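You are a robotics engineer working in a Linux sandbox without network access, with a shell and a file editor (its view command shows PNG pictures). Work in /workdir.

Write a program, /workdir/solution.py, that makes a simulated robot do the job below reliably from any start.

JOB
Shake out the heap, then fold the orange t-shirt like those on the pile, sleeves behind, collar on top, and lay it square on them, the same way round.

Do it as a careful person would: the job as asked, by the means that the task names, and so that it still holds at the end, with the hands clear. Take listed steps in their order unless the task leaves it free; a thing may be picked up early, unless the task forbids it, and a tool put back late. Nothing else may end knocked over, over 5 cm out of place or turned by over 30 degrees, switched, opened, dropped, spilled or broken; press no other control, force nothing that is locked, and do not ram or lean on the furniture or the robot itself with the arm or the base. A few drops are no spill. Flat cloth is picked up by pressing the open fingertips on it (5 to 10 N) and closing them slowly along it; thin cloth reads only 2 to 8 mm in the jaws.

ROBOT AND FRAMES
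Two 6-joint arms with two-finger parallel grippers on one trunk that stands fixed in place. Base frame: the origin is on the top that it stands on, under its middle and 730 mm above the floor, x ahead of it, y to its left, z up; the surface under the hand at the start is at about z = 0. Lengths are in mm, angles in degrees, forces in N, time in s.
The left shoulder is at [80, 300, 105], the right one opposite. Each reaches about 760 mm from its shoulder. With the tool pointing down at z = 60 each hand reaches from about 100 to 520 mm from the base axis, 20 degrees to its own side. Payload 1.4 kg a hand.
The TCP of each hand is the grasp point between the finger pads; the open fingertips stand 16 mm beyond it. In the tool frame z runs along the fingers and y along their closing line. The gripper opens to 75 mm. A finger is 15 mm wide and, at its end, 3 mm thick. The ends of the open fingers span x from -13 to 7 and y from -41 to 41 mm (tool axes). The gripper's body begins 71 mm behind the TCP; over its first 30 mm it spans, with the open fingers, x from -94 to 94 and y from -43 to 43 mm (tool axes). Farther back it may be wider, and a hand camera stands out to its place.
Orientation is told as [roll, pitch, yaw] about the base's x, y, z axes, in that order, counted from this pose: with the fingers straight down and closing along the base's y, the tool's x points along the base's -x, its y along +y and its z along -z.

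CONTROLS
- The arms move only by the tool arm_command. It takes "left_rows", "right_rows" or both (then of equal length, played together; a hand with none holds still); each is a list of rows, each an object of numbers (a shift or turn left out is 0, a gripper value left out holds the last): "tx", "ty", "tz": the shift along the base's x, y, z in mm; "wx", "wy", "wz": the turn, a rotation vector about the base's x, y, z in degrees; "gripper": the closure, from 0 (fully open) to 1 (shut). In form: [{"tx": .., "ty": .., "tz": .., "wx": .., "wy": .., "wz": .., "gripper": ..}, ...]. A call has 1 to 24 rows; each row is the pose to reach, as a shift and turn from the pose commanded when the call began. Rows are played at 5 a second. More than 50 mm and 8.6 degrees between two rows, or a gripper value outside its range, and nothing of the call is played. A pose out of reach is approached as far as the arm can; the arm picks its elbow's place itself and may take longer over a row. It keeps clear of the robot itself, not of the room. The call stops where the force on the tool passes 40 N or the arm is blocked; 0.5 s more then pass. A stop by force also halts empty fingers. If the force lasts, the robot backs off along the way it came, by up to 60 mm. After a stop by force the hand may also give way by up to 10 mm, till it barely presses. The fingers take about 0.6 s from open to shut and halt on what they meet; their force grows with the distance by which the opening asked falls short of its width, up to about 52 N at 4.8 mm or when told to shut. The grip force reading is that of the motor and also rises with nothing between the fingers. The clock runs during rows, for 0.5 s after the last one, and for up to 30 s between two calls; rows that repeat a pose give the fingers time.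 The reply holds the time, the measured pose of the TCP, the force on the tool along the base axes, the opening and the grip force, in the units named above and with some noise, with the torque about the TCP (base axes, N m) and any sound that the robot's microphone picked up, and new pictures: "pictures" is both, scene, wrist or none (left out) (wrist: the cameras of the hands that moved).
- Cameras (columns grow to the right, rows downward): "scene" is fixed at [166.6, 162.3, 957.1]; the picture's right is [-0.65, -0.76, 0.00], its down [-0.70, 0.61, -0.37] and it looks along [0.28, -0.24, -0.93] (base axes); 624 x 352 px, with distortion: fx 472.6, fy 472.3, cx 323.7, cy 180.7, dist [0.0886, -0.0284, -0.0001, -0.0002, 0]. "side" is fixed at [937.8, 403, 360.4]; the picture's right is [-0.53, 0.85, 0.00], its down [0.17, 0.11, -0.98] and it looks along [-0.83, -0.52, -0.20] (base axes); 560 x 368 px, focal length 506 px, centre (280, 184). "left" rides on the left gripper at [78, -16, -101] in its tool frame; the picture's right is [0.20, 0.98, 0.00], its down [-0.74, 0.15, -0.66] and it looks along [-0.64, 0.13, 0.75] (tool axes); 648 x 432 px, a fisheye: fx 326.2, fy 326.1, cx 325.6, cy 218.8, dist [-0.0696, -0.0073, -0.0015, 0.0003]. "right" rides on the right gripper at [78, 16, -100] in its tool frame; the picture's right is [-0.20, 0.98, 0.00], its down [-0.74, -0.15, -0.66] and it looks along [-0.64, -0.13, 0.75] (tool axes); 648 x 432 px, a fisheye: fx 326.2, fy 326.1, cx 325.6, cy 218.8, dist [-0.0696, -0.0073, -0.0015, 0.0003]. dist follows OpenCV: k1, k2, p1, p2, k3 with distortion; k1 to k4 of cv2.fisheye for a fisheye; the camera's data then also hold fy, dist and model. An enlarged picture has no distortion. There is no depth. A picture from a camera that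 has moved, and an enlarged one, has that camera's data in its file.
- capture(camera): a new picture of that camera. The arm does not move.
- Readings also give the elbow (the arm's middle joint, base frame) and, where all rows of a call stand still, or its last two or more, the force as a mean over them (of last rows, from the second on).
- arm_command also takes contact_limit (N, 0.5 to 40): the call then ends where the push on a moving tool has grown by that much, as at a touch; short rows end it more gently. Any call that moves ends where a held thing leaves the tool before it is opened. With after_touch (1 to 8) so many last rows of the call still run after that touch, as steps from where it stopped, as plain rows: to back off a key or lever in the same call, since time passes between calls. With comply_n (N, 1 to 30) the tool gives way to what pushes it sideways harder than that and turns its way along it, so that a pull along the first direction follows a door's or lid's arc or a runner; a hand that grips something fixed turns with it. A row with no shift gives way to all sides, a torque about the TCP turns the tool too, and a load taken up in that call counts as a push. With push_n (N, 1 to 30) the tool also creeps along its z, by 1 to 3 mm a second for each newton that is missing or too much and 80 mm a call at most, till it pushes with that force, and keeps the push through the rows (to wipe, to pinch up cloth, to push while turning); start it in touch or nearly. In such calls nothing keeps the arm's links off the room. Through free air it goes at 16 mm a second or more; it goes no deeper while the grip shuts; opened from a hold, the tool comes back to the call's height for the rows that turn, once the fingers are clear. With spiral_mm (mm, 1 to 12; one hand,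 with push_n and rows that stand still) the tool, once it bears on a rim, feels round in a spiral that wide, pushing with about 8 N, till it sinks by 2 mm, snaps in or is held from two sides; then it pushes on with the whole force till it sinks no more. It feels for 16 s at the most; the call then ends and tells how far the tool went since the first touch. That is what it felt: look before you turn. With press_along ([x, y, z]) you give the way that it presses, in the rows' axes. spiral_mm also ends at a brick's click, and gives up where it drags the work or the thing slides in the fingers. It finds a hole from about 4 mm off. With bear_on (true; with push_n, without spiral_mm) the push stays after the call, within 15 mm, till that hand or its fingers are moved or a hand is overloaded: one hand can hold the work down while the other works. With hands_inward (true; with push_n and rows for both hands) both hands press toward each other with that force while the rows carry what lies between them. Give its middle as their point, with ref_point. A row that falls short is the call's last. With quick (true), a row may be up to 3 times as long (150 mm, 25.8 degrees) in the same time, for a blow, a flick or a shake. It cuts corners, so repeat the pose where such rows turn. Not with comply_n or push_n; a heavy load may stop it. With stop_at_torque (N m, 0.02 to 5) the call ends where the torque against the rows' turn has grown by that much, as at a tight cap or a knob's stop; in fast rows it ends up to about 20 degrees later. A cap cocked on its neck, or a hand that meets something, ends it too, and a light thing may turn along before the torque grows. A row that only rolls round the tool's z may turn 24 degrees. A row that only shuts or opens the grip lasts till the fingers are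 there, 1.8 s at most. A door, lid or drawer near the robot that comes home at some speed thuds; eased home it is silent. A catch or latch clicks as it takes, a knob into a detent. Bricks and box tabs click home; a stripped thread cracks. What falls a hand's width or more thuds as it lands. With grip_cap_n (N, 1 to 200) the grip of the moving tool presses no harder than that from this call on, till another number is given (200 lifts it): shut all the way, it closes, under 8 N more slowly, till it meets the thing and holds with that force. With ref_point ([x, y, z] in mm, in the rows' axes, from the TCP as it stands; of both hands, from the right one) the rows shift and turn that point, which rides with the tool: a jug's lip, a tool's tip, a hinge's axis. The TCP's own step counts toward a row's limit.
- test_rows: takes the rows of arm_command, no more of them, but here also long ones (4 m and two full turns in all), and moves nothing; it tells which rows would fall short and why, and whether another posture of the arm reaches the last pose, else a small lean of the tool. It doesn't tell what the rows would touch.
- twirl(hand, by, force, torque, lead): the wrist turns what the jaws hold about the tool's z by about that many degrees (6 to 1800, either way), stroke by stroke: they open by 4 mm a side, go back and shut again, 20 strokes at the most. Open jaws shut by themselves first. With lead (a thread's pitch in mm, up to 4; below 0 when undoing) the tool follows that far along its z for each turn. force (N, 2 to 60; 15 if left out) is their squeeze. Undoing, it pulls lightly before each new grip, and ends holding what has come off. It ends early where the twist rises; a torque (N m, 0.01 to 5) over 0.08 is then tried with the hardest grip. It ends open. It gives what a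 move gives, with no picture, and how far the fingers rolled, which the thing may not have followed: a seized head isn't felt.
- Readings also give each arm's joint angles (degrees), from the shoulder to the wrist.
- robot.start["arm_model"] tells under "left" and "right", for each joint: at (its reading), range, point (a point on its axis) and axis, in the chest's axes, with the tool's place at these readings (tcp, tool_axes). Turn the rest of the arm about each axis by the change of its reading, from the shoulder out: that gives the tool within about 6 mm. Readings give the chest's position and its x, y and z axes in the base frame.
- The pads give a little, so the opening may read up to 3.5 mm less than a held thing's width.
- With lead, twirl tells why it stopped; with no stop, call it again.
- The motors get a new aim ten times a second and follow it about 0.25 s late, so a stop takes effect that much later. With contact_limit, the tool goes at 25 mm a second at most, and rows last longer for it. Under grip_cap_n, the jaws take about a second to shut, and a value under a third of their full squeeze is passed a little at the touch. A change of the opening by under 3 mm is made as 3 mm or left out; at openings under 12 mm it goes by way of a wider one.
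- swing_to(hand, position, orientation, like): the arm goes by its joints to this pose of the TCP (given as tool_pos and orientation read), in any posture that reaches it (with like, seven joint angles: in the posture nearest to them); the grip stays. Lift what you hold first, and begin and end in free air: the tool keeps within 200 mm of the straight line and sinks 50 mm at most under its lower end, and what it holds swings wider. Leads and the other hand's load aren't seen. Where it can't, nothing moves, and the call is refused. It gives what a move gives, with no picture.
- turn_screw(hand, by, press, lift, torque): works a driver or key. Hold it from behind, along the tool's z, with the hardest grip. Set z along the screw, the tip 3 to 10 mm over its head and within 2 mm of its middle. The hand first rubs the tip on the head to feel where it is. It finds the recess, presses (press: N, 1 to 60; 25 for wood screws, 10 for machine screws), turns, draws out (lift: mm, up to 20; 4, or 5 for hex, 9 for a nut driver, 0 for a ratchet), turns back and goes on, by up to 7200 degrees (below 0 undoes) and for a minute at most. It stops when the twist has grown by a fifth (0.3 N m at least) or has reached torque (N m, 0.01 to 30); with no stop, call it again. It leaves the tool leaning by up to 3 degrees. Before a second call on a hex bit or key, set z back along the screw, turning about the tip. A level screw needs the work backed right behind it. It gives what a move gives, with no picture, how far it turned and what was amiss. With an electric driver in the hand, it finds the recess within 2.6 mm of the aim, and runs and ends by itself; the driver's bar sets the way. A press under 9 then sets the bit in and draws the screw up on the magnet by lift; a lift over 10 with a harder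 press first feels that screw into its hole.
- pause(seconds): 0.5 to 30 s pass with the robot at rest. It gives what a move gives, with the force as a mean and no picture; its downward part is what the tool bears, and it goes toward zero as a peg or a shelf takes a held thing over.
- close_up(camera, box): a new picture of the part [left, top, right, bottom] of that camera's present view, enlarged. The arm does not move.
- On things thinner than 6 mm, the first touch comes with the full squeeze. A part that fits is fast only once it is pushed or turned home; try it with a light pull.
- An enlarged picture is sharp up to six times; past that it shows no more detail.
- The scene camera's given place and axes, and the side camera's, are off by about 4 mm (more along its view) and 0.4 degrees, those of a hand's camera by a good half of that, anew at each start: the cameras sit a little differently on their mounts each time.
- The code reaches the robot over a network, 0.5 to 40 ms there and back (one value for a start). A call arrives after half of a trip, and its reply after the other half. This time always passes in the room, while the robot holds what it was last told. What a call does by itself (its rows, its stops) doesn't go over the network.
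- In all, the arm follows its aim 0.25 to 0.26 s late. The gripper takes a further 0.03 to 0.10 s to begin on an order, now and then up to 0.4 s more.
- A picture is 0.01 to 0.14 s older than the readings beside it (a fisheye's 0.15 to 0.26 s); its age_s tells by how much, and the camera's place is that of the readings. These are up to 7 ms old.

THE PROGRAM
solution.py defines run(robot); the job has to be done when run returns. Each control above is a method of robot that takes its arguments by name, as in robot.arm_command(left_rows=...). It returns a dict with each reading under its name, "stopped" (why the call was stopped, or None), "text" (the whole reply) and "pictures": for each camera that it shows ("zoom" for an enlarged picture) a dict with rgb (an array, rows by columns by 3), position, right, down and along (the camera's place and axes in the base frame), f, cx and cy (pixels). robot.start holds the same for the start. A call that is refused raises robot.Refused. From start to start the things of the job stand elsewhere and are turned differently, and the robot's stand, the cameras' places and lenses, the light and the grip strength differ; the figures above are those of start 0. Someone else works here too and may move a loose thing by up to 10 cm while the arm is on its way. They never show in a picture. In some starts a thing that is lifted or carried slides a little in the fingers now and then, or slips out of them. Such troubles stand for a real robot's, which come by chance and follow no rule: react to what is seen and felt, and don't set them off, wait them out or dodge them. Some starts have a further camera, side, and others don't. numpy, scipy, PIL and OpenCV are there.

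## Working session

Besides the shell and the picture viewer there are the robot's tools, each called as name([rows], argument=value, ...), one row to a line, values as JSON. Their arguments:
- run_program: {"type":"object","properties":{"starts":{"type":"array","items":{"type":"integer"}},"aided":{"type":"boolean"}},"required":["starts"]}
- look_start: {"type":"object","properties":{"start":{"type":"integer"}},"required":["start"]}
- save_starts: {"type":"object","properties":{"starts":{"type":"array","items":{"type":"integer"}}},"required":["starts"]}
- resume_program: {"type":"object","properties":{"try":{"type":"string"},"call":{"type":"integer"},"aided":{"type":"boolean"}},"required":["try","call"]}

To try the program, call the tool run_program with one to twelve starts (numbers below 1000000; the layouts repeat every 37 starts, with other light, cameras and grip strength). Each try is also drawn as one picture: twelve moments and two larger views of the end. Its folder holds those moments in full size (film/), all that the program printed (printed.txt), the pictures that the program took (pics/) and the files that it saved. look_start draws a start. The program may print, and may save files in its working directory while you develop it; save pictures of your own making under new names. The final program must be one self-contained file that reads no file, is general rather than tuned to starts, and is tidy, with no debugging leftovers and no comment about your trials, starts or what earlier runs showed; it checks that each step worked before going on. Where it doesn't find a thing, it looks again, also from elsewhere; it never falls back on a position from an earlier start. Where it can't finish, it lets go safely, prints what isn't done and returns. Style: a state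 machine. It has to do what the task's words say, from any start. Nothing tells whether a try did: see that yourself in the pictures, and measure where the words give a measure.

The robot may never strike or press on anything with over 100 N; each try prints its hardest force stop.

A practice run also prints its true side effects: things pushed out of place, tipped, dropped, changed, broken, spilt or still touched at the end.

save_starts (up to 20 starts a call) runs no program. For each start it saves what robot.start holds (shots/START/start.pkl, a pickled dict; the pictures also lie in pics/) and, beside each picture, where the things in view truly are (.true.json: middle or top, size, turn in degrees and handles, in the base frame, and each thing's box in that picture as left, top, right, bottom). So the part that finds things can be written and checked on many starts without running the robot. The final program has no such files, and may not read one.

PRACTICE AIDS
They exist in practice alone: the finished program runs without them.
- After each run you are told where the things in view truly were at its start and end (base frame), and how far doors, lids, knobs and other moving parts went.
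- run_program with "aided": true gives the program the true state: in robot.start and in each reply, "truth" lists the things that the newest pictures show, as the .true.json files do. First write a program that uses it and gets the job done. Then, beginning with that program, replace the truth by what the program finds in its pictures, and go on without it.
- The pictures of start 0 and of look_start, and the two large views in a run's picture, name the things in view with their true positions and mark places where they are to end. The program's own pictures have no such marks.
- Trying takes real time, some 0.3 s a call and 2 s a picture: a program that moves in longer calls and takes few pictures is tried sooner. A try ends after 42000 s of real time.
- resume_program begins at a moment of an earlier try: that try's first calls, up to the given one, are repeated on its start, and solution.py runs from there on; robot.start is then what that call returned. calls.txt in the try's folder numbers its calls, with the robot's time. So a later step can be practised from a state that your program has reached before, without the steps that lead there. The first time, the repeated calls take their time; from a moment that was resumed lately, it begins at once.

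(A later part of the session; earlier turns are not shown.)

```bash
cd /workdir; cat dev/src/a_kin.py dev/src/b_cam.py dev/src/c_rig.py
```

```text
"""Shake out a heaped t-shirt, fold it like those on the pile and lay it on them."""
import copy
import itertools
import re
from contextlib import suppress
from dataclasses import dataclass, replace
from enum import Enum

import cv2
import numpy as np
from scipy import ndimage
from scipy.spatial.transform import Rotation

# Lengths are in mm and angles in degrees throughout.

# ---------------------------------------------------------------- geometry

UP = np.array([0.0, 0.0, 1.0])


def norm(v):
    return np.linalg.norm(v, axis=-1)


def unit(v):
    return v / (norm(v)[..., None] + 1e-9)


def heading(deg):
    return np.stack([np.cos(np.radians(deg)), np.sin(np.radians(deg))], -1)


def angle(v):
    return np.degrees(np.arctan2(v[..., 1], v[..., 0]))


def wrap(deg, period=360.0):
    return (deg + period / 2) % period - period / 2


def left_of(v):
    return np.stack([-v[..., 1], v[..., 0]], -1)


def at_height(xy, z):
    xy = np.asarray(xy, float)[..., :2]
    return np.concatenate([xy, np.broadcast_to(np.asarray(z, float)[..., None], xy[..., :1].shape)], -1)


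def turn(axis, deg):
    """Rotation matrices about the x (0), y (1) or z (2) axis."""
    a = np.radians(deg)
    i, j = (axis + 1) % 3, (axis + 2) % 3
    m = np.zeros(np.shape(a) + (3, 3))
    m[..., axis, axis] = 1.0
    m[..., i, i] = m[..., j, j] = np.cos(a)
    m[..., j, i], m[..., i, j] = np.sin(a), -np.sin(a)
    return m


@dataclass
class Frame:
    """A place and a bearing on the table. Its own coordinates count along the bearing and to the left of it."""
    origin: np.ndarray
    bearing: float

    def place(self, local):
        return self.origin + np.asarray(local, float) @ turn(2, self.bearing)[:2, :2].T

    def ahead(self, distance):
        return Frame(self.place([distance, 0.0]), self.bearing)

    def turned(self, deg):
        return Frame(self.origin, self.bearing + deg)

    def local(self, xy):
        return (np.asarray(xy)[..., :2] - self.origin) @ turn(2, self.bearing)[:2, :2]


# ---------------------------------------------------------------- arm model

HANDS = ("left", "right")
OTHER = {"left": "right", "right": "left"}
FINGERS_DOWN = np.diag([-1.0, 1.0, -1.0])
UPPER_ARM, FOREARM, WRIST, ELBOW_SET = 264.0, 252.3, 74.0, 13.77
TOOL = np.array([44.0, 0.0, 166.3])
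JOINT_LOW = np.array([-144.0, -60.0, 30.0, -84.0, 12.0, -114.0])
JOINT_HIGH = np.array([168.0, 108.0, 148.0, 85.0, 168.0, 114.0])
STIFFNESS = np.array([80.0, 80.0, 80.0, 35.0, 18.0, 18.0]) * 1000.0  # N mm for each radian
MID_RANGE = np.array([0.0, 25.0, 75.0, 80.0, 90.0, 0.0])
# The arm as balls (x, y, z, radius) on its foot, upper arm, forearm, wrist and gripper.
LINK_BALLS = [np.array(balls, float) for balls in (
    [[0, 74, -66, 36], [0, -74, -66, 36], [0, 0, -32, 52]],
    [[-12, 0, 0, 55], [-4, 0, 42, 46], [0, 0, 100, 38], [0, 0, 155, 40], [0, 0, 210, 40], [0, 0, 264, 48]],
    [[-58, 0, 0, 46], [-46, -37, 29, 54], [-55, 0, 60, 46], [-35, 0, 125, 40], [-15, 0, 195, 46], [0, 0, 252, 49]],
    [[-5, 0, 74, 40], [-74, 0, 76, 34], [-78, 0, 45, 27]],
    [[-44, 0, -125, 36], [-44, 0, -75, 32], [-85, 41, -55, 14], [-85, -41, -55, 14], [0, 44, -53, 12],
     [0, -44, -53, 12], [42, -12, -119, 14], [87, -20, -107, 18], [-4, 24, 4, 14], [-4, -24, 4, 14]])]
BALL_RADII = np.vstack(LINK_BALLS)[:, 3]
UP_TO_ELBOW, FROM_ELBOW, LONG_LINKS, FROM_WRIST = slice(8), slice(8, None), slice(2, 15), slice(15, None)
WRIST_AND_PALM = slice(14, -2)
MAST_BALLS = at_height(np.full((14, 2), [-12.0, 0.0]), np.arange(20.0, 580.0, 40.0))
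MAST_RADII = np.where(MAST_BALLS[:, 2] < 130, 52.0, 32.0)


def link_pitches(q):
    return np.radians(np.cumsum(q[..., 1:4], -1) - [0.0, ELBOW_SET, 0.0])


class Arm:
    """Kinematics of one arm. Joint values are always motor readings; poses are where the tool really is."""

    def __init__(self, hand, errors=None):
        self.side = 1.0 if hand == "left" else -1.0
        self.foot = self.base = np.array([60.0, 300.0 * self.side, 105.0])
        self.offsets, self.sags = np.zeros(6), False
        if errors is not None:
            # The joints' offsets turn the tool everywhere, but hardly shift it in the middle of its range.
            self.errors, middle = errors, self.pose(MID_RANGE)[0]
            self.offsets, shift, self.camera_shift, self.camera_turn = np.split(errors, [6, 9, 12])
            self.base, self.sags = self.foot + shift + middle - self.pose(MID_RANGE)[0], True

    def deviation(self, q):
        """What the joints stand off their readings: fixed offsets and the sag under the links' weight."""
        d = np.zeros(q.shape) + self.offsets
        if self.sags:
            d[..., 1:4] += np.sin(link_pitches(q)) @ [[0.65, 0.0, 0.0], [0.39, 0.35, 0.0], [0.12, 0.11, 0.3]]
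        return d

    def chain(self, q):
        """The place and the axes of the upper arm, the forearm, the wrist and the tool."""
        q = np.asarray(q, float)
        j1, j2, j3, j4, j5, j6 = np.moveaxis(q + self.deviation(q), -1, 0)
        yaw = turn(2, -self.side * j1)
        upper, fore, hand = (yaw @ turn(1, a) for a in (j2, j2 + j3 - ELBOW_SET, j2 + j3 + j4))
        shoulder = self.base + 20.0 * yaw[..., 0]
        elbow = shoulder + UPPER_ARM * upper[..., 2]
        wrist = elbow + FOREARM * fore[..., 2]
        axes = hand @ turn(0, -self.side * (j5 - 90.0)) @ turn(2, -self.side * j6)
        return (shoulder, upper), (elbow, fore), (wrist, hand), (wrist + WRIST * hand[..., 2] + axes @ TOOL, axes)

    def pose(self, q):
        return self.chain(q)[-1]

    def balls(self, q):
        links = (self.foot + np.zeros(np.shape(q)[:-1] + (3,)), np.eye(3)), *self.chain(q)
        return np.concatenate([place[..., None, :] + balls[:, :3] * [1.0, self.side, 1.0] @ np.swapaxes(axes, -1, -2)
                               for (place, axes), balls in zip(links, LINK_BALLS)], -2)

    def joints(self, p, axes):
        """Readings that put the tool at this pose; NaN where it is out of reach."""
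        d = p - axes @ TOOL - self.base
        out = at_height(heading(angle(d)), 0.0)
        x, z = axes[..., 0], axes[..., 2]
        pitch = np.arctan2((z * out).sum(-1), z[..., 2]) % (2 * np.pi)
        r = norm(d[..., :2]) - 20.0 - WRIST * np.sin(pitch)
        h = d[..., 2] - WRIST * np.cos(pitch)
        bend = np.arccos(np.clip((r * r + h * h - UPPER_ARM ** 2 - FOREARM ** 2) / (2 * UPPER_ARM * FOREARM), -1, 1))
        j2 = np.arctan2(r, h) - np.arctan2(FOREARM * np.sin(bend), UPPER_ARM + FOREARM * np.cos(bend))
        j3 = bend + np.radians(ELBOW_SET)
        j5 = np.pi / 2 + self.side * np.arcsin(np.clip(np.cross(out, z)[..., 2], -1, 1))
        unrolled = out * np.cos(pitch)[..., None] - UP * np.sin(pitch)[..., None]
        j6 = -self.side * np.arctan2((np.cross(unrolled, x) * z).sum(-1), (unrolled * x).sum(-1))
        real = np.degrees(np.stack([-self.side * np.radians(angle(d)), j2, j3, pitch - j2 - j3, j5, j6], -1))
        q = real - self.deviation(real - self.offsets)
        return np.where(((q > JOINT_LOW) & (q < JOINT_HIGH)).all(-1, keepdims=True), q, np.nan)

    def pressing(self, q, newtons):
        """The aim with which the soft joints, held up at q, press the tool down with this force."""
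        levers = (self.pose(q + np.degrees(1e-3) * np.eye(6))[0] - self.pose(q)[0])[:, 2] / 1e-3
        return q - np.degrees(newtons * levers / STIFFNESS)

    def bearing(self, p):
        return angle(np.asarray(p)[..., :2] - self.base[:2])


def outreach(q):
    """How far the wrist lies out from the first joint's axis. Close to that axis the arm can't be steered."""
    return 20.0 + np.sin(link_pitches(q)) @ [UPPER_ARM, FOREARM, WRIST]


def own_gap(balls):
    """Least distance of a hand from its own foot and upper arm, and of the arm from the robot's mast."""
    own = ball_gap(balls[..., FROM_WRIST, :], BALL_RADII[FROM_WRIST], balls[..., UP_TO_ELBOW, :], BALL_RADII[UP_TO_ELBOW])
    mast = norm(balls[..., :2] - [-6.0, 0.0]) - BALL_RADII - np.where(balls[..., 2] < 100, 52.0, 30.0)
    return np.minimum(own, mast.min(-1))


def ball_gap(a, a_radii, b, b_radii):
    squares = (a * a).sum(-1)[..., None] + (b * b).sum(-1)[..., None, :] - 2.0 * a @ np.swapaxes(b, -1, -2)
    return (np.sqrt(np.abs(squares)) - (a_radii[:, None] + b_radii)).min((-1, -2))


def arms_gap(a, b):
    return ball_gap(a, BALL_RADII, b, BALL_RADII)


NOMINAL = {hand: Arm(hand) for hand in HANDS}


def read_pose(reply, hand):
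    axes = Rotation.from_euler("xyz", reply[hand + "_orientation"], degrees=True).as_matrix() @ FINGERS_DOWN
    return np.array(reply[hand + "_tool_pos"], float), axes


def read_joints(reply, hand):
    return np.delete(np.array(reply[hand + "_joint angles"], float), 2)


# ---------------------------------------------------------------- hand cameras

class Camera:
    """The fisheye on one hand: its lens, its seat on the tool and the part of the picture that the hand leaves free."""

    def __init__(self, reply, hand):
        picture = reply["pictures"][hand]
        p, axes = read_pose(reply, hand)
        self.seat = axes.T @ (np.asarray(picture["position"]) - p)
        self.axes = Rotation.from_matrix(axes.T @ np.stack([picture[k] for k in ("right", "down", "along")], 1))
        self.focal = np.array([picture["f"], picture["fy"]])
        self.centre = np.array([picture["cx"], picture["cy"]]) - 0.5
        self.lens = np.r_[np.asarray(picture["dist"])[::-1], 1.0]

    def place(self, arm, q):
        p, axes = arm.pose(q)
        seated = Rotation.from_rotvec(arm.camera_turn, degrees=True) * self.axes
        return p + axes @ (self.seat + arm.camera_shift), axes @ seated.as_matrix()

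    def pixels(self, local):
        across = np.hypot(local[..., 0], local[..., 1]) + 1e-6
        theta = np.minimum(np.arctan2(across, local[..., 2]), 1.4)
        scale = theta * np.polyval(self.lens.astype(local.dtype), theta * theta) / across
        return local[..., :2] * scale[..., None] * self.focal.astype(local.dtype) + self.centre.astype(local.dtype)

    def rays(self, pixels):
        flat = (pixels - self.centre) / self.focal
        theta = bent = norm(flat)
        for _ in range(8):
            theta = bent / np.polyval(self.lens, theta * theta)
        return at_height(unit(flat) * np.sin(theta)[..., None], np.cos(theta))

    def margin(self, pixels):
        """How many pixels inside the picture and clear of the shut fingers these lie."""
        u, v = np.abs(pixels[..., 0] - self.centre[0]), pixels[..., 1]
        return np.minimum.reduce([v - 2, 318 - np.hypot(u, v - self.centre[1]), 0.62 * (150 + 1.25 * u - v), 320 - v])


@dataclass
class View:
    """One picture of a hand camera and the joints of both arms when it was taken."""
    hand: str
    rgb: np.ndarray
    joints: dict


def hidden(origin, points, balls, radii):
    """Whether one of the balls is in the way from origin (..., 3) to each of the points (n, 3)."""
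    sights, centres = unit(points - origin[..., None, :]), balls - origin[..., None, :]
    grazing = np.sqrt(np.maximum(norm(centres) ** 2 - radii ** 2, 0.0))
    return (sights @ np.swapaxes(centres, -1, -2) > grazing[..., None, :]).any(-1)


def sighting(rig, hand, joints, points):
    """For a hand's camera: its place, the pixels of these points, and how many pixels clear each one is."""
    camera, arm = rig.cameras[hand], rig.arms[hand]
    origin, axes = camera.place(arm, joints[hand])
    pixels = camera.pixels(((points - origin[..., None, :]) @ axes).astype(np.float32))
    others = np.vstack([rig.arms[OTHER[hand]].balls(joints[OTHER[hand]])[2:], MAST_BALLS])
    blocked = hidden(origin, points, arm.balls(joints[hand])[..., LONG_LINKS, :], BALL_RADII[LONG_LINKS] + 4)
    blocked |= hidden(origin, points, others, np.r_[np.maximum(BALL_RADII[2:] + 4, 28), MAST_RADII])
    return origin, pixels, np.where(blocked, -1.0, camera.margin(pixels))


class Grid:
    """A patch of a level plane as a picture whose columns run along x and whose rows run along y."""

    def __init__(self, points, border, step):
        points = np.reshape(points, (-1, 2))
        self.low, self.step = points.min(0) - border, step
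        ticks = [np.arange(low, high + step / 2, step) for low, high in zip(self.low, points.max(0) + border)]
        self.points = np.stack(np.meshgrid(*ticks), -1)
        self.shape, self.spots = self.points.shape[:2], self.points.reshape(-1, 2)

    def cells(self, xy):
        return (np.asarray(xy)[..., :2] - self.low) / self.step

    def sample(self, image, xy):
        cells = np.clip(np.rint(np.nan_to_num(self.cells(xy))), 0, np.array(self.shape[::-1]) - 1).astype(int)
        return image[cells[..., 1], cells[..., 0]]

    def fill(self, polygon):
        corners = np.rint(8 * self.cells(polygon)).astype(np.int32)
        return cv2.fillPoly(np.zeros(self.shape, np.uint8), [corners], 1, shift=3) > 0

    def outline(self, mask):
        """The border of the largest blob, or None."""
        borders = cv2.findContours(mask.astype(np.uint8), cv2.RETR_EXTERNAL, cv2.CHAIN_APPROX_NONE)[0]
        return max(borders, key=cv2.contourArea)[:, 0] * self.step + self.low if borders else None

    def picture(self, rig, view, z):
        """A view laid on this patch at height z, and its pixels to the mm (zero where it shows nothing)."""
        points = at_height(self.spots, z)
        origin, pixels, margin = sighting(rig, view.hand, view.joints, points)
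        detail = rig.cameras[view.hand].focal[0] * (origin[2] - z) / norm(points - origin) ** 2
        rgb = cv2.remap(view.rgb, pixels.reshape(*self.shape, 2), None, cv2.INTER_LINEAR)
        return rgb.astype(np.float32), np.where(margin > 0, detail, 0.0).reshape(self.shape)


# ---------------------------------------------------------------- self-calibration

# Expected size of: six joint offsets, the shift of the arm's foot, the camera's shift and its turn.
ERROR_SIZES = np.array([0.5, 0.4, 0.5, 2.5, 2.0, 3.0, 1.2, 1.2, 1.2, 1.6, 1.6, 1.6, 0.25, 0.25, 0.25])
# The marks are the ends of the dark plates on which the arms stand, each with the way it points along y.
MARKS = [(np.array([60.0, foot + 75.0 * way]), way) for foot in (300.0, -300.0) for way in (1, -1)]
PLATE_Z = 2.0


def find_marks(rig, view, reach):
    """The marks that show within reach of where they are expected, each with the pixel that shows it."""
    for mark, way in MARKS:
        grid, core = Grid(mark, 48.0 + reach, 1.0), Grid(mark, np.array([48.0, 40.0]), 1.0)
        if sighting(rig, view.hand, view.joints, at_height([mark], PLATE_Z))[2][0] < 5:
            continue
        across, along = np.moveaxis(core.points - mark, -1, 0)
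        pattern = cv2.GaussianBlur(((np.abs(across) > 36) | (way * along > 25)).astype(np.float32), (0, 0), 1.5)
        rgb, detail = grid.picture(rig, view, PLATE_Z)
        used = (way * along > -15).astype(np.float32)
        scores = np.nan_to_num(cv2.matchTemplate(rgb[..., 1], pattern, cv2.TM_CCOEFF_NORMED, mask=used), posinf=0.0)
        _, score, _, corner = cv2.minMaxLoc(scores)
        seen = grid.low + corner + mark - core.low
        if score > 0.8 and grid.sample(detail, seen) > 0.15:
            yield at_height(mark, PLATE_Z), sighting(rig, view.hand, view.joints, at_height([seen], PLATE_Z))[1][0]


def calibrate(rig, hand, views):
    """Fit an arm's errors to where its camera sees the marks; gives the number of sightings that agree."""
    camera, x, agreeing = rig.cameras[hand], np.zeros(len(ERROR_SIZES)), 0
    for reach, tolerances in ((60.0, (30, 15, 8, 5, 3, 3)), (20.0, (3, 2, 2)), (12.0, (2, 2))):
        found = [(v.joints[hand], *pair) for v in views if v.hand == hand for pair in find_marks(rig, v, reach)]
        if not found:
            return 0
        joints, marks, pixels = map(np.array, zip(*found))

        def misses(scaled):
            origins, axes = camera.place(Arm(hand, scaled * ERROR_SIZES), joints)
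            return (camera.pixels(np.einsum("ni,nij->nj", marks - origins, axes)) - pixels).ravel()

        for tolerance in tolerances:
            miss = misses(x)
            slopes = np.stack([(misses(x + 1e-3 * step) - miss) / 1e-3 for step in np.eye(len(x))], 1)
            weighted = slopes.T * np.repeat(1.5 / (1.0 + (norm(miss.reshape(-1, 2)) / tolerance) ** 2), 2)
            x -= np.linalg.solve(weighted @ slopes + np.eye(len(x)), weighted @ miss + x)
        rig.arms[hand] = Arm(hand, x * ERROR_SIZES)
        agreeing = int((norm(misses(x).reshape(-1, 2)) < 2.5).sum())
    return agreeing


# ---------------------------------------------------------------- motion

class Setback(Exception):
    """A step did not go as planned, so that the things have to be looked at anew."""


class Lost(Setback):
    """A shirt is not where it was, so that the whole table has to be searched."""


PARK = np.array([-60.0, -20.0, 75.0, 80.0, 90.0, 0.0])
DRAWN_IN = np.array([-60.0, -35.0, 83.0, 78.0, 90.0, 0.0])
JAWS, HELD_WIDTH = 75.0, 0.9
ROW_NAMES = ("tx", "ty", "tz", "wx", "wy", "wz", "gripper")
# Paces, as the longest step between two rows.
CREEP, GENTLE, CARRYING, STEADY, BRISK, FLICK = 14.0, 26.0, 33.0, 46.0, 90.0, 140.0


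def between(keys, stations):
    """Values at fractional row numbers of a table."""
    keys = np.asarray(keys, float)
    flat = keys.reshape(len(keys), -1)
    columns = [np.interp(stations, np.arange(len(keys)), column) for column in flat.T]
    return np.stack(columns, -1).reshape(np.shape(stations) + keys.shape[1:])


def dense(keys, count):
    """A table with `count` rows on each of its legs."""
    return between(keys, np.arange(count * (len(keys) - 1) + 1) / count)


class Rig:
    """Both arms. Moves are queued as rows of postures and jaw openings, and played by flush."""

    def __init__(self, robot):
        self.robot, self.reply = robot, robot.start
        self.cameras = {hand: Camera(robot.start, hand) for hand in HANDS}
        self.arms = {hand: Arm(hand, np.zeros(len(ERROR_SIZES))) for hand in HANDS}
        self.random = np.random.default_rng(0)
        self.opening = dict.fromkeys(HANDS, JAWS)
        self.queue, self.aim, self.commanded = [], {}, {}
        self.adrift = False     # whether a move has ended early, which leaves the commanded pose in doubt
        self.take_stock()

    def take_stock(self):
        self.queue = []
        self.aim = self.joints()
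        self.commanded = {hand: read_pose(self.reply, hand) for hand in HANDS}

    def joints(self):
        return {hand: read_joints(self.reply, hand) for hand in HANDS}

    def lag(self, hand):
        """How far the tool is held back from its aim."""
        return np.subtract(*self.arms[hand].pose([self.aim[hand], read_joints(self.reply, hand)])[0])

    def width(self, hand):
        return self.reply[hand + "_width"]

    def stay(self, rows=1, openings=None):
        self.opening = {**self.opening, **(openings or {})}
        self.queue += [(self.aim, self.opening)] * rows

    def lead(self, paths, pace, openings=None):
        """Queue rows that take each of these hands through its postures, all in step."""
        keys = {hand: np.vstack([self.aim[hand], path]) for hand, path in paths.items()}
        legs = max(map(len, keys.values())) - 1
        stations = np.linspace(0, legs, 24 * legs + 1)
        effort = np.full(24 * legs, 1e-6)
        for hand, postures in keys.items():
            q = between(postures, stations)
            p, axes = NOMINAL[hand].pose(q)
            turns = Rotation.from_matrix(axes[1:] @ axes[:-1].transpose(0, 2, 1)).magnitude()
            effort = np.maximum.reduce([effort, norm(np.diff(p, axis=0)), 6.0 * np.degrees(turns),
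                                        4.5 * np.abs(np.diff(q, axis=0)).max(1)])
        spent = np.r_[0.0, np.cumsum(effort)]
        for station in np.interp(np.linspace(0, spent[-1], int(np.ceil(spent[-1] / pace)) + 1)[1:], spent, stations):
            self.aim = {**self.aim, **{hand: between(postures, station) for hand, postures in keys.items()}}
            self.stay(1, openings)

    def rows(self, hand, steps):
        """These steps as a table of shifts, turns and closures from the pose commanded last."""
        origin, origin_axes = self.commanded[hand]
        p, axes = NOMINAL[hand].pose([aim[hand] for aim, _ in steps])
        turns = Rotation.from_matrix(axes @ origin_axes.T).as_rotvec(degrees=True)
        return np.c_[p - origin, turns, [1.0 - opening[hand] / JAWS for _, opening in steps]]

    def flush(self):
        while self.queue:
            tables = {hand: self.rows(hand, self.queue[:24]) for hand in HANDS}
            # A call stays short of a half turn, where the rotation vector jumps.
            count = min(np.cumprod(norm(table[:, 3:6]) < 160.0).sum() for table in tables.values())
            rows = {h + "_rows": [dict(zip(ROW_NAMES, row)) for row in tables[h][:count].tolist()] for h in HANDS}
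            try:
                self.reply = self.robot.arm_command(**rows, quick=True)
            except self.robot.Refused as refusal:
                self.queue, self.aim = [], self.joints()
                raise Setback(f"a move was refused: {refusal}") from refusal
            stop = self.reply["stopped"] or ""
            slip = re.search(r"row (\d+) \((left|right) hand\): the held thing left", stop)
            shortfalls = re.findall(r"short by ([\d.]+) mm and ([\d.]+) degrees", self.reply["text"])
            if slip and self.width(slip[2]) >= HELD_WIDTH:
                # Cloth that buckles between the jaws ends a call as if it had slipped out.
                self.commanded = {hand: read_pose(self.reply, hand) for hand in HANDS}
                self.queue = self.queue[max(int(slip[1]) - 1, 1):]
            elif stop or (np.array(shortfalls, float) > 4.0).any():
                self.reply, self.adrift = self.robot.pause(seconds=0.5), True
                self.take_stock()
                raise Setback(f"a move ended early: {stop or 'out of reach'}")
            else:
                self.commanded = {hand: NOMINAL[hand].pose(self.queue[count - 1][0][hand]) for hand in HANDS}
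                self.queue = self.queue[count:]

    def gaps(self, pairs):
        """For pairs of postures: each arm's height, gap to the robot and outreach, and the gap between the arms."""
        balls = [self.arms[hand].balls(pairs[:, i]) for i, hand in enumerate(HANDS)]
        heights = [(b[:, FROM_ELBOW, 2] - BALL_RADII[FROM_ELBOW]).min(-1) for b in balls]
        return np.stack(heights + [own_gap(b) for b in balls] + [*outreach(pairs).T, arms_gap(*balls)], -1)

    def travel(self, goals, openings=None):
        """Queue a way through free air to these postures."""
        ends = np.array([[self.aim[hand] for hand in HANDS], [goals.get(hand, self.aim[hand]) for hand in HANDS]])
        needed = np.minimum([100.0, 100.0, 15.0, 15.0, 50.0, 50.0, 30.0], self.gaps(ends).min(0) - 3.0)
        # Detours lead through blends of the two ends and the drawn-in posture, with the first joint blended apart.
        blends = self.random.dirichlet([0.3] * 3, (1500, 2, 2, 2))[..., [0, 1, 1, 1, 1, 1], :]
        detours = (blends * np.stack([*ends, [DRAWN_IN] * 2], -1)).sum(-1)
        ways = [ends] + [np.array([ends[0], *detour[:1 + i % 2], ends[1]]) for i, detour in enumerate(detours)]
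        for way in sorted(ways, key=lambda w: np.abs(np.diff(w, axis=0)).max((1, 2)).sum() + 10 * len(w)):
            if (self.gaps(between(way, np.linspace(0, len(way) - 1, 20 * len(way)))) > needed).all():
                for pair in way[1:]:
                    self.lead(dict(zip(HANDS, pair)), BRISK, openings)
                return
        raise Setback("the arms find no free way")

    def park(self):
        """Park both arms. A swing to the very pose that they are in makes the commanded pose certain again."""
        self.travel(dict.fromkeys(HANDS, PARK))
        self.flush()
        for hand in HANDS * self.adrift:
            p, axes = NOMINAL[hand].pose(PARK)
            orientation = Rotation.from_matrix(axes @ FINGERS_DOWN).as_euler("xyz", degrees=True)
            try:
                self.reply = self.robot.swing_to(hand=hand, position=p.tolist(), orientation=orientation.tolist())
            except self.robot.Refused as refusal:
                raise Setback(f"a swing was refused: {refusal}") from refusal
            self.commanded[hand] = p, axes
        self.adrift = False

    def photograph(self, hand, q):
        """A view from this posture, with the other arm parked."""
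        self.travel({hand: q, OTHER[hand]: PARK}, dict.fromkeys(HANDS, 0.0))
        self.stay(2)
        self.flush()
        return View(hand, self.robot.capture(camera=hand)["pictures"][hand]["rgb"], self.joints())
```

```bash
cd /workdir; cat dev/src/d_look.py dev/src/e_hold.py
```

```text
# ---------------------------------------------------------------- looking

# Postures from which a hand's camera sees the marks and, between them, everything within the arm's reach.
SURVEY = np.array([
    [8, 23, 35, 67, 77, -109], [38, -10, 111, 76, 145, -95], [38, -36, 130, 76, 143, -77],
    [1, -29, 126, 70, 138, -91], [-67, -19, 118, 71, 130, -63], [-106, -26, 107, 77, 132, -107],
    [-111, -41, 99, 76, 100, 109], [-47, -30, 97, 80, 21, 108], [-25, -41, 131, 71, 23, 80],
    [-4, -17, 94, 63, 81, 106], [26, 13, 105, -2, 24, 107], [44, 4, 102, -14, 24, 104],
    [58, 13, 76, 80, 84, 93], [42, -4, 107, 78, 34, 73], [39, -17, 110, 78, 57, 28],
    [46, 23, 53, 77, 76, -49], [51, 16, 71, 60, 60, -62]], float)


def redness(tint):
    return tint[..., 0] - tint[..., 1]


def blueness(tint):
    return tint[..., 2] - tint[..., 1]


def is_table(tint):
    return (np.abs(redness(tint)) < 0.11) & (np.abs(blueness(tint)) < 0.13) & (tint[..., 1] > -0.9)


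def is_orange(tint):
    return (redness(tint) > 0.46) & (blueness(tint) < -0.1)


def is_blue(tint):
    return blueness(tint) - redness(tint) > 0.3


def disc(radius):
    return cv2.getStructuringElement(cv2.MORPH_ELLIPSE, (2 * radius + 1,) * 2)


def opened(mask, radius):
    return cv2.morphologyEx(mask.astype(np.uint8), cv2.MORPH_OPEN, disc(radius)) > 0


def closed(mask, radius):
    return cv2.morphologyEx(mask.astype(np.uint8), cv2.MORPH_CLOSE, disc(radius)) > 0


def depth_in(mask, step):
    """Distance from a mask's border, positive inside."""
    inner, outer = (cv2.distanceTransform(m.astype(np.uint8), cv2.DIST_L2, 5) for m in (mask, ~mask))
    return np.where(mask, inner - 0.5, 0.5 - outer) * step


class Mosaic:
    """Several views laid on one level patch. Colours are tints: logarithms relative to the table's colour."""

    def __init__(self, eyes, views, grid, z):
        self.grid = grid
        pictures, self.details = map(np.array, zip(*(grid.picture(eyes.rig, view, z) for view in views)))
        self.tints = np.log(pictures + 4.0) - np.array([eyes.table_colour[v.hand] for v in views])[:, None, None]
        self.seen = self.details.max(0) > 0.1
        weights = self.details ** 6 + 1e-20
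        self.tint = (self.tints * weights[..., None]).sum(0) / weights.sum(0)[..., None]

    def share(self, test):
        return (test(self.tints) * self.details ** 2).sum(0) / ((self.details ** 2).sum(0) + 1e-9) * self.seen

    def mask(self, test):
        """Where all good views agree on the colour; this leaves out what a raised thing only hides."""
        return (test(self.tints) | (self.details < 0.55 * self.details.max(0))).all(0) & self.seen


class Eyes:
    """Chooses where to look from, and takes the views."""

    def __init__(self, rig):
        self.rig, self.table_colour = rig, {}
        self.postures = rig.random.uniform([-130, -45, 35, -50, 18, -110], [160, 70, 150, 83, 162, 110], (45000, 6))
        arm = rig.arms["left"]
        balls, (origins, axes) = arm.balls(self.postures), rig.cameras["left"].place(arm, self.postures)
        high = ((balls[:, FROM_ELBOW, 2] - BALL_RADII[FROM_ELBOW]).min(1) > 175) & (origins[:, 2] > 330) & (axes[:, 2, 2] < -0.3)
        beside_mast = (np.hypot(np.maximum(balls[..., 0], 0.0), balls[..., 1]) - BALL_RADII).min(1)
        clear = (own_gap(balls) > 50) & (beside_mast > 100) & (outreach(self.postures) > 55)
        self.postures = self.postures[high & clear & (balls[..., 1].min(1) > -100)]

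    def survey(self, hand, jitter=0.0):
        postures = np.clip(SURVEY + self.rig.random.uniform(-jitter, jitter, SURVEY.shape), JOINT_LOW, JOINT_HIGH)
        return [self.rig.photograph(hand, q) for q in postures]

    def learn_colours(self, views):
        grid = Grid([[0.0, -180.0], [260.0, 180.0]], 0.0, 6.0)
        for hand in HANDS:
            pictures = [grid.picture(self.rig, view, 0.0) for view in views if view.hand == hand]
            colours = np.log(np.concatenate([rgb[detail > 0] for rgb, detail in pictures]) + 4.0)
            self.table_colour[hand] = np.median(colours - colours[:, 1:2], 0) + np.median(colours[:, 1])

    def prospects(self, points):
        """For each hand and posture and each point: the size of a pixel there, and the slope of the line of sight."""
        sizes, slopes = [], []
        for hand in HANDS:
            origins, _, margins = sighting(self.rig, hand, {hand: self.postures, OTHER[hand]: PARK}, points)
            away = points - origins[:, None]
            size = norm(away) ** 2 / -away[..., 2] / self.rig.cameras[hand].focal[0]
            sizes.append(np.where(margins > 8, size, 30.0))
            slopes.append(away[..., :2] / -away[..., 2:])
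        return np.concatenate(sizes), np.concatenate(slopes)

    def photograph(self, prospect):
        hand, posture = divmod(int(prospect), len(self.postures))
        return self.rig.photograph(HANDS[hand], self.postures[posture])

    def look(self, points, count, z=0.0):
        """Views that show edges of any direction at these points sharply, and not from behind."""
        sizes, slopes = self.prospects(at_height(points, z))
        behind = np.maximum(slopes @ heading(np.arange(0.0, 360.0, 90.0)).T, 0.0)
        blurs, chosen = (2.0 * sizes[..., None] + 8.0 * behind).reshape(len(sizes), -1), [0] * count
        for i in list(range(count)) * 2:
            others = blurs[chosen[:i] + chosen[i + 1:]].min(0, initial=60.0)
            chosen[i] = np.minimum(blurs, others).sum(1).argmin()
        return [self.photograph(prospect) for prospect in sorted(set(chosen))]

    def look_down(self, edge, outward, z):
        """A view from straight over an edge, in which what stands out shows alike at every height."""
        sizes, slopes = self.prospects(at_height(np.vstack([edge + shift * outward for shift in (-50.0, 50.0)]), z))
        return self.photograph((sizes.mean(1) + 8.0 * np.abs(slopes.mean(1) @ outward + 0.05)).argmin())


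# ---------------------------------------------------------------- the table

PILE_TOP = 50.0


class Table:
    """Where the table is free for the shirt, and how high a hand has to stay elsewhere."""

    def __init__(self):
        self.grid = Grid([[-620.0, -980.0], [900.0, 980.0]], 0.0, 6.0)
        self.bare = np.zeros(self.grid.shape, bool)
        self.heights, self.awkward_lanes = None, []
        self.inland = self.clearance = self.room = None     # distances from the edge, from things, and from anything

    def chart(self, eyes, views):
        mosaic = Mosaic(eyes, views, self.grid, 0.0)
        bare = mosaic.share(lambda tint: is_table(tint) | is_orange(tint)) > 0.3
        if self.inland is None:
            border = self.grid.outline(opened(mosaic.share(is_table) > 0.5, 3))
            if border is None:
                raise Setback("the table is not in sight")
            self.inland = depth_in(self.grid.fill(cv2.convexHull(border.astype(np.float32))[:, 0]), self.grid.step)
            self.bare = bare
        self.bare = np.where(mosaic.details.max(0) > 0.42, bare, self.bare) & (self.inland > 0)
        plates = (np.abs(np.abs(self.grid.points - [60.0, 0.0]) - [0.0, 300.0]) < [40.0, 104.0]).all(-1)
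        free = opened(closed(self.bare | plates, 2), 2)
        self.room = depth_in(free & ~plates, self.grid.step)
        self.clearance = depth_in((free | (self.inland < 20)) & ~plates, self.grid.step)
        by_pile = depth_in(opened(mosaic.share(is_blue) > 0.6, 3), self.grid.step) > -75.0
        heights = np.select([self.inland < -80, free | (self.inland < 10), by_pile], [150.0, 0.0, PILE_TOP - 4.0], 66.0)
        self.heights = cv2.dilate(heights, disc(5))
        return mosaic

    def has_changed(self, sight):
        """Whether something stands beside the shirt where the table was bare."""
        strange = sight.mosaic.mask(lambda tint: (np.abs(redness(tint) - blueness(tint)) > 0.3) & ~is_orange(tint))
        was_bare = self.grid.sample(self.room, sight.grid.points) > 25.0
        return opened(strange & was_bare & (sight.depth < -20.0), 6).any()


# ---------------------------------------------------------------- planning how a hand is held

FINGERTIP = np.array([-3.0, 0.0, 16.0])
HOVER, POISED = 115.0, 36.0
ARMS_APART = 14.0
SHOULDER_LIFT = np.array([0.0, 20.0, 0.0, 0.0, 0.0, 0.0])
# The attitudes to choose from: a twist, a lean that keeps both fingertips level, and a roll that does not.
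ATTITUDE_TICKS = np.arange(-180.0, 180.0, 15.0), np.arange(-100.0, 101.0, 10.0), np.arange(-90.0, 91.0, 15.0)
TWIST, LEAN, ROLL = (ticks.ravel() for ticks in np.meshgrid(*ATTITUDE_TICKS, indexing="ij"))
ATTITUDES = turn(2, TWIST) @ Rotation.from_rotvec(np.c_[ROLL, LEAN, 0 * ROLL], degrees=True).as_matrix() @ FINGERS_DOWN
CHANGE_COSTS = [(wrap(ticks[:, None] - ticks) / scale) ** 2 for ticks, scale in zip(ATTITUDE_TICKS, (15.0, 36.0, 36.0))]


@dataclass
class Stroke:
    """What one hand does: it pinches at the first point of a way, and lets go at the last."""
    way: np.ndarray             # places of the fingertips
    across: np.ndarray          # heading of the line in which the fingers should close, for all points or for each
    leeway: float = 90.0        # by how much that heading may be off at the pinch
    slant: np.ndarray = 0.0     # how far the fingers point along that heading instead of down
    bank: np.ndarray = 0.0      # and how far to the left of it
    strictness: float = 1.0     # how much it matters that the hand turns only as these angles do
    opening: float = 45.0
    wipe: np.ndarray = 0.0      # shift of the opened fingers before they rise
    press: float = 7.0          # in newtons
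    pinches: bool = True        # if not, the way begins where the hand is
    lets_go: bool = True

    def pinch_alone(self):
        angles = {name: np.ravel(getattr(self, name))[0] for name in ("across", "slant", "bank")}
        return replace(self, way=self.way[:1], wipe=0.0, lets_go=False, **angles)

    def stations(self):
        """The way with two places of approach and three of retreat, and the wanted turn of the hand at each."""
        first, last = self.way[0], self.way[-1] + self.wipe
        approach = [at_height(first, max(HOVER, first[2] + 80.0)), first + POISED * UP] if self.pinches else [first] * 2
        retreat = [last + 30.0 * UP, at_height(last, max(HOVER, last[2] + 60.0))] if self.lets_go else [last] * 2
        across, slant, bank = (np.pad(np.broadcast_to(angles, len(self.way)), (2, 3), "edge")
                               for angles in (self.across, self.slant, self.bank))
        return np.vstack([approach, self.way, last, retreat]), turn(2, across) @ turn(0, bank) @ turn(1, -slant)


class Route:
    """All postures in which a hand can pass the stations of a stroke, and the cheapest chain of them."""

    def __init__(self, hands, hand, stroke):
        self.stroke, self.arm = stroke, hands.rig.arms[hand]
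        tips, turns = stroke.stations()
        axes = turns[:, None] @ ATTITUDES
        self.choices = self.arm.joints(tips[:, None] - axes @ FINGERTIP, axes)
        self.reached = ~np.isnan(self.choices[..., 0])
        self.choice_balls = self.arm.balls(self.choices[self.reached]).astype(np.float32)
        self.stiffness = 60.0 * stroke.strictness / np.clip(norm(np.diff(tips, axis=0)), 15.0, 90.0)
        deviation, tilt = np.abs(wrap(TWIST - 90.0, 180.0)), np.hypot(LEAN, ROLL)
        wishes = np.tile((tilt / 120.0) ** 2, (len(tips), 1))
        wishes[-4] += stroke.lets_go * ((tilt / 25.0) ** 2 + (deviation / 50.0) ** 2)
        if stroke.pinches:
            uneven = np.abs(axes[2, :, 2, 1]) > abs(turns[2, 2, 0]) + 0.02
            allowed = ~uneven & (np.abs(ROLL) < 20.0) & (tilt < 55.0) & (deviation <= stroke.leeway)
            wishes[2] = np.where(allowed, (deviation / 30.0) ** 2 + (LEAN / 25.0) ** 2 + (ROLL / 10.0) ** 2, np.inf)
        else:
            wishes[2] = 200.0 * ((axes[2] - self.arm.pose(hands.rig.aim[hand])[1]) ** 2).sum((1, 2))
        leeway = hands.leeway(self.arm, self.choice_balls)
        self.costs = np.where(self.reached, wishes, np.inf)
        self.costs[self.reached] += np.where(leeway > 0.0, np.maximum(18.0 - leeway, 0.0) / 25.0, np.inf)
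        self.choose(self.costs)

    def choose(self, costs):
        totals = costs.reshape(-1, *map(len, ATTITUDE_TICKS)).copy()
        for i, stiffness in enumerate(self.stiffness):
            onward = totals[i]
            for changes in CHANGE_COSTS:
                onward = (onward[..., None] + stiffness * changes[:, None, None]).min(0)
            totals[i + 1] += onward
        chain, self.cost = [totals[-1].argmin()], totals[-1].min()
        for total, stiffness in zip(totals[-2::-1], self.stiffness[::-1]):
            changes = sum(np.ix_(*(c[i] for c, i in zip(CHANGE_COSTS, np.unravel_index(chain[0], total.shape)))))
            chain.insert(0, (total + stiffness * changes).argmin())
        self.postures = self.choices[np.arange(len(chain)), chain]
        self.balls = self.arm.balls(self.postures)

    def avoid(self, other_balls, softness):
        """Choose anew, keeping away from the other arm as it stands at each station."""
        parts = np.split(self.choice_balls, np.cumsum(self.reached.sum(1))[:-1])
        gaps = np.concatenate([arms_gap(part, other) for part, other in zip(parts, other_balls)])
        costs = self.costs.copy()
        costs[self.reached] += (np.maximum(2.0 * ARMS_APART - gaps, 0.0) / softness) ** 2
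        self.choose(costs)

    def touching(self, opening):
        """The posture for the pinch in which the lower fingertip just touches, with the jaws this wide open."""
        rise = opening / 2 * abs(self.arm.pose(self.postures[2])[1][2, 1])
        return between(self.postures[[2, 1]], max(rise - 4.0, 0.0) / POISED)

    def is_sound(self):
        """Whether the hand also stays on its way, and clear of the robot, between the stations."""
        postures = dense(self.postures, 2)
        places = self.arm.pose(postures)[0]
        return norm(places - dense(places[::2], 2)).max() < 35.0 and own_gap(self.arm.balls(postures)).min() > 15.0


def cost_of(plan):
    return sum(route.cost for route in plan.values())


def cheapest(plans):
    return min(filter(None, plans), key=cost_of, default=None)


# ---------------------------------------------------------------- pinching and carrying

class Hands:
    """Plans and makes strokes, with one hand or with both in step. A plan gives the route for each hand."""

    def __init__(self, rig, table):
        self.rig, self.table = rig, table
        self.misses = 0     # setbacks in a row; they make the next try differ

    def leeway(self, arm, balls):
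        """How much more room an arm has than it needs from itself, the mast and what is on the table."""
        hand = balls[..., WRIST_AND_PALM, :]
        over = hand[..., 2] - BALL_RADII[WRIST_AND_PALM] - self.table.grid.sample(self.table.heights, hand)
        return np.minimum(over.min(-1) - 5.0, own_gap(balls) - 20.0)

    def plan(self, strokes):
        """A plan for these strokes with which the arms stay apart; None if there is none."""
        if any(np.isnan(stroke.way).any() for stroke in strokes.values()):
            return None
        if any(len(s.way) > 1 and s.pinches for s in strokes.values()):
            if not self.plan({hand: stroke.pinch_alone() for hand, stroke in strokes.items()}):
                return None
        routes = {hand: Route(self, hand, stroke) for hand, stroke in strokes.items()}
        if np.isinf(cost_of(routes)):
            return None
        return cheapest(self.keep_apart({hand: copy.copy(routes[hand]) for hand in order})
                        for order in itertools.permutations(routes))

    def keep_apart(self, plan):
        """Let the arms give way to each other in turn, ever more firmly; gives the plan if that succeeds."""
        parked = np.tile(PARK, (max(len(route.postures) for route in plan.values()), 1))

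        def balls(hand, steps):
            return self.rig.arms[hand].balls(dense(plan[hand].postures if hand in plan else parked, steps))

        needed = ARMS_APART + 5.0 * min(self.misses, 2)
        for softness, hand in itertools.product((40.0, 20.0, 10.0, 4.0), plan):
            if arms_gap(balls("left", 2), balls("right", 2)).min() < needed + 4.0:
                plan[hand].avoid(balls(OTHER[hand], 1), softness)
        apart = arms_gap(balls("left", 2), balls("right", 2)).min() > needed
        return plan if apart and all(route.is_sound() for route in plan.values()) else None

    def plan_either(self, *strokes):
        """The best plan for one hand to make the first of these strokes that can be made."""
        for stroke in strokes:
            if plan := cheapest(self.plan({hand: stroke}) for hand in HANDS):
                return plan
        return None

    def tip(self, hand):
        p, axes = self.rig.arms[hand].pose(self.rig.aim[hand])
        return p + axes @ FINGERTIP

    def plan_onward(self, ways, across=0.0, **manner):
        """A plan to go on along these ways from where the hands are."""
        return self.plan({hand: Stroke(np.vstack([self.tip(hand), way]), across, pinches=False, **manner)
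                          for hand, way in ways.items()})

    def approach(self, plan):
        self.rig.travel({**dict.fromkeys(HANDS, PARK), **{h: r.postures[0] for h, r in plan.items()}},
                        {h: r.stroke.opening for h, r in plan.items()})
        self.rig.stay()
        self.advance(plan, slice(1, 2), STEADY)

    def pinch(self, plan):
        """Press the open fingertips on the cloth and close them."""
        self.approach(plan)
        self.rig.lead({h: [r.touching(r.stroke.opening)] for h, r in plan.items()}, CREEP)
        for i, share in enumerate((1.0, 1.0, 0.84, 0.68, 0.52, 0.36, 0.2, 0.0)):
            # The press changes from row to row, since a row that only works the jaws would wait for them.
            extra = 3.0 * min(self.misses, 1) + i % 2
            openings = {h: share * r.stroke.opening for h, r in plan.items()}
            aims = {h: [r.arm.pressing(r.touching(openings[h]), r.stroke.press + extra)] for h, r in plan.items()}
            self.rig.lead(aims, CREEP, openings)
        self.rig.flush()
        self.advance(plan, slice(2, 3), STEADY)
        self.check_hold(plan)

    def brush(self, plan):
        """Follow the way with the fingers open."""
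        self.approach(plan)
        self.advance(plan, slice(2, -3), CREEP)
        self.withdraw(plan)

    def advance(self, plan, part, pace):
        self.rig.lead({hand: route.postures[part] for hand, route in plan.items()}, pace)

    def check_hold(self, plan):
        self.rig.flush()
        if any(self.rig.width(hand) < HELD_WIDTH for hand in plan):
            raise Setback("a hand is empty")

    def let_go(self, plan):
        self.rig.stay(2, {hand: self.rig.width(hand) + 24.0 for hand in plan})
        self.withdraw(plan)

    def withdraw(self, plan):
        self.advance(plan, slice(-3, -1), GENTLE)
        self.advance(plan, slice(-1, None), STEADY)
        if self.cloth_clings():
            raise Setback("the shirt clings to a finger")

    def cloth_clings(self):
        """Shut the jaws, which should be empty, and tell whether they meet cloth."""
        self.rig.stay(1, dict.fromkeys(HANDS, 0.0))
        self.rig.flush()
        return any(self.rig.width(hand) >= HELD_WIDTH for hand in HANDS)

    def carry(self, plan, pace, landing=0):
        """Follow the way and let go; the cloth is given time to hang still before so many last points."""
        self.advance(plan, slice(3, -3 - landing), pace)
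        if landing:
            self.rig.stay(7)
            self.advance(plan, slice(-3 - landing, -3), pace)
        self.check_hold(plan)
        self.let_go(plan)

    def shift_to(self, heights):
        """Queue a move of these hands straight up or down to these heights; tells whether they can go there."""
        ways = {hand: np.linspace(self.tip(hand), at_height(self.tip(hand), z), 6)[1:] for hand, z in heights.items()}
        if plan := self.plan_onward(ways, lets_go=False):
            self.advance(plan, slice(3, -3), GENTLE)
        return bool(plan)

    def set_down(self):
        """From any state: lower what a hand still holds, open, rise and park."""
        places = {hand: self.tip(hand) for hand in HANDS}
        if any(self.rig.opening[hand] == 0 and self.rig.width(hand) >= HELD_WIDTH for hand in HANDS):
            floors = {hand: self.table.grid.sample(self.table.heights, places[hand]) + 25.0 for hand in HANDS}
            with suppress(Setback):
                self.shift_to({hand: min(places[hand][2], floors[hand]) for hand in HANDS})
                self.rig.flush()
        for opening, height in ((40.0, HOVER + 20.0), (JAWS, 250.0), (JAWS, 350.0)):
            self.rig.stay(3, dict.fromkeys(HANDS, opening))
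            if not self.shift_to({hand: max(self.tip(hand)[2], height) for hand in HANDS}):
                self.rig.lead({h: [self.rig.aim[h] - SHOULDER_LIFT * (self.tip(h)[2] < HOVER)] for h in HANDS}, GENTLE)
            if not self.cloth_clings():
                break
        self.rig.park()
```

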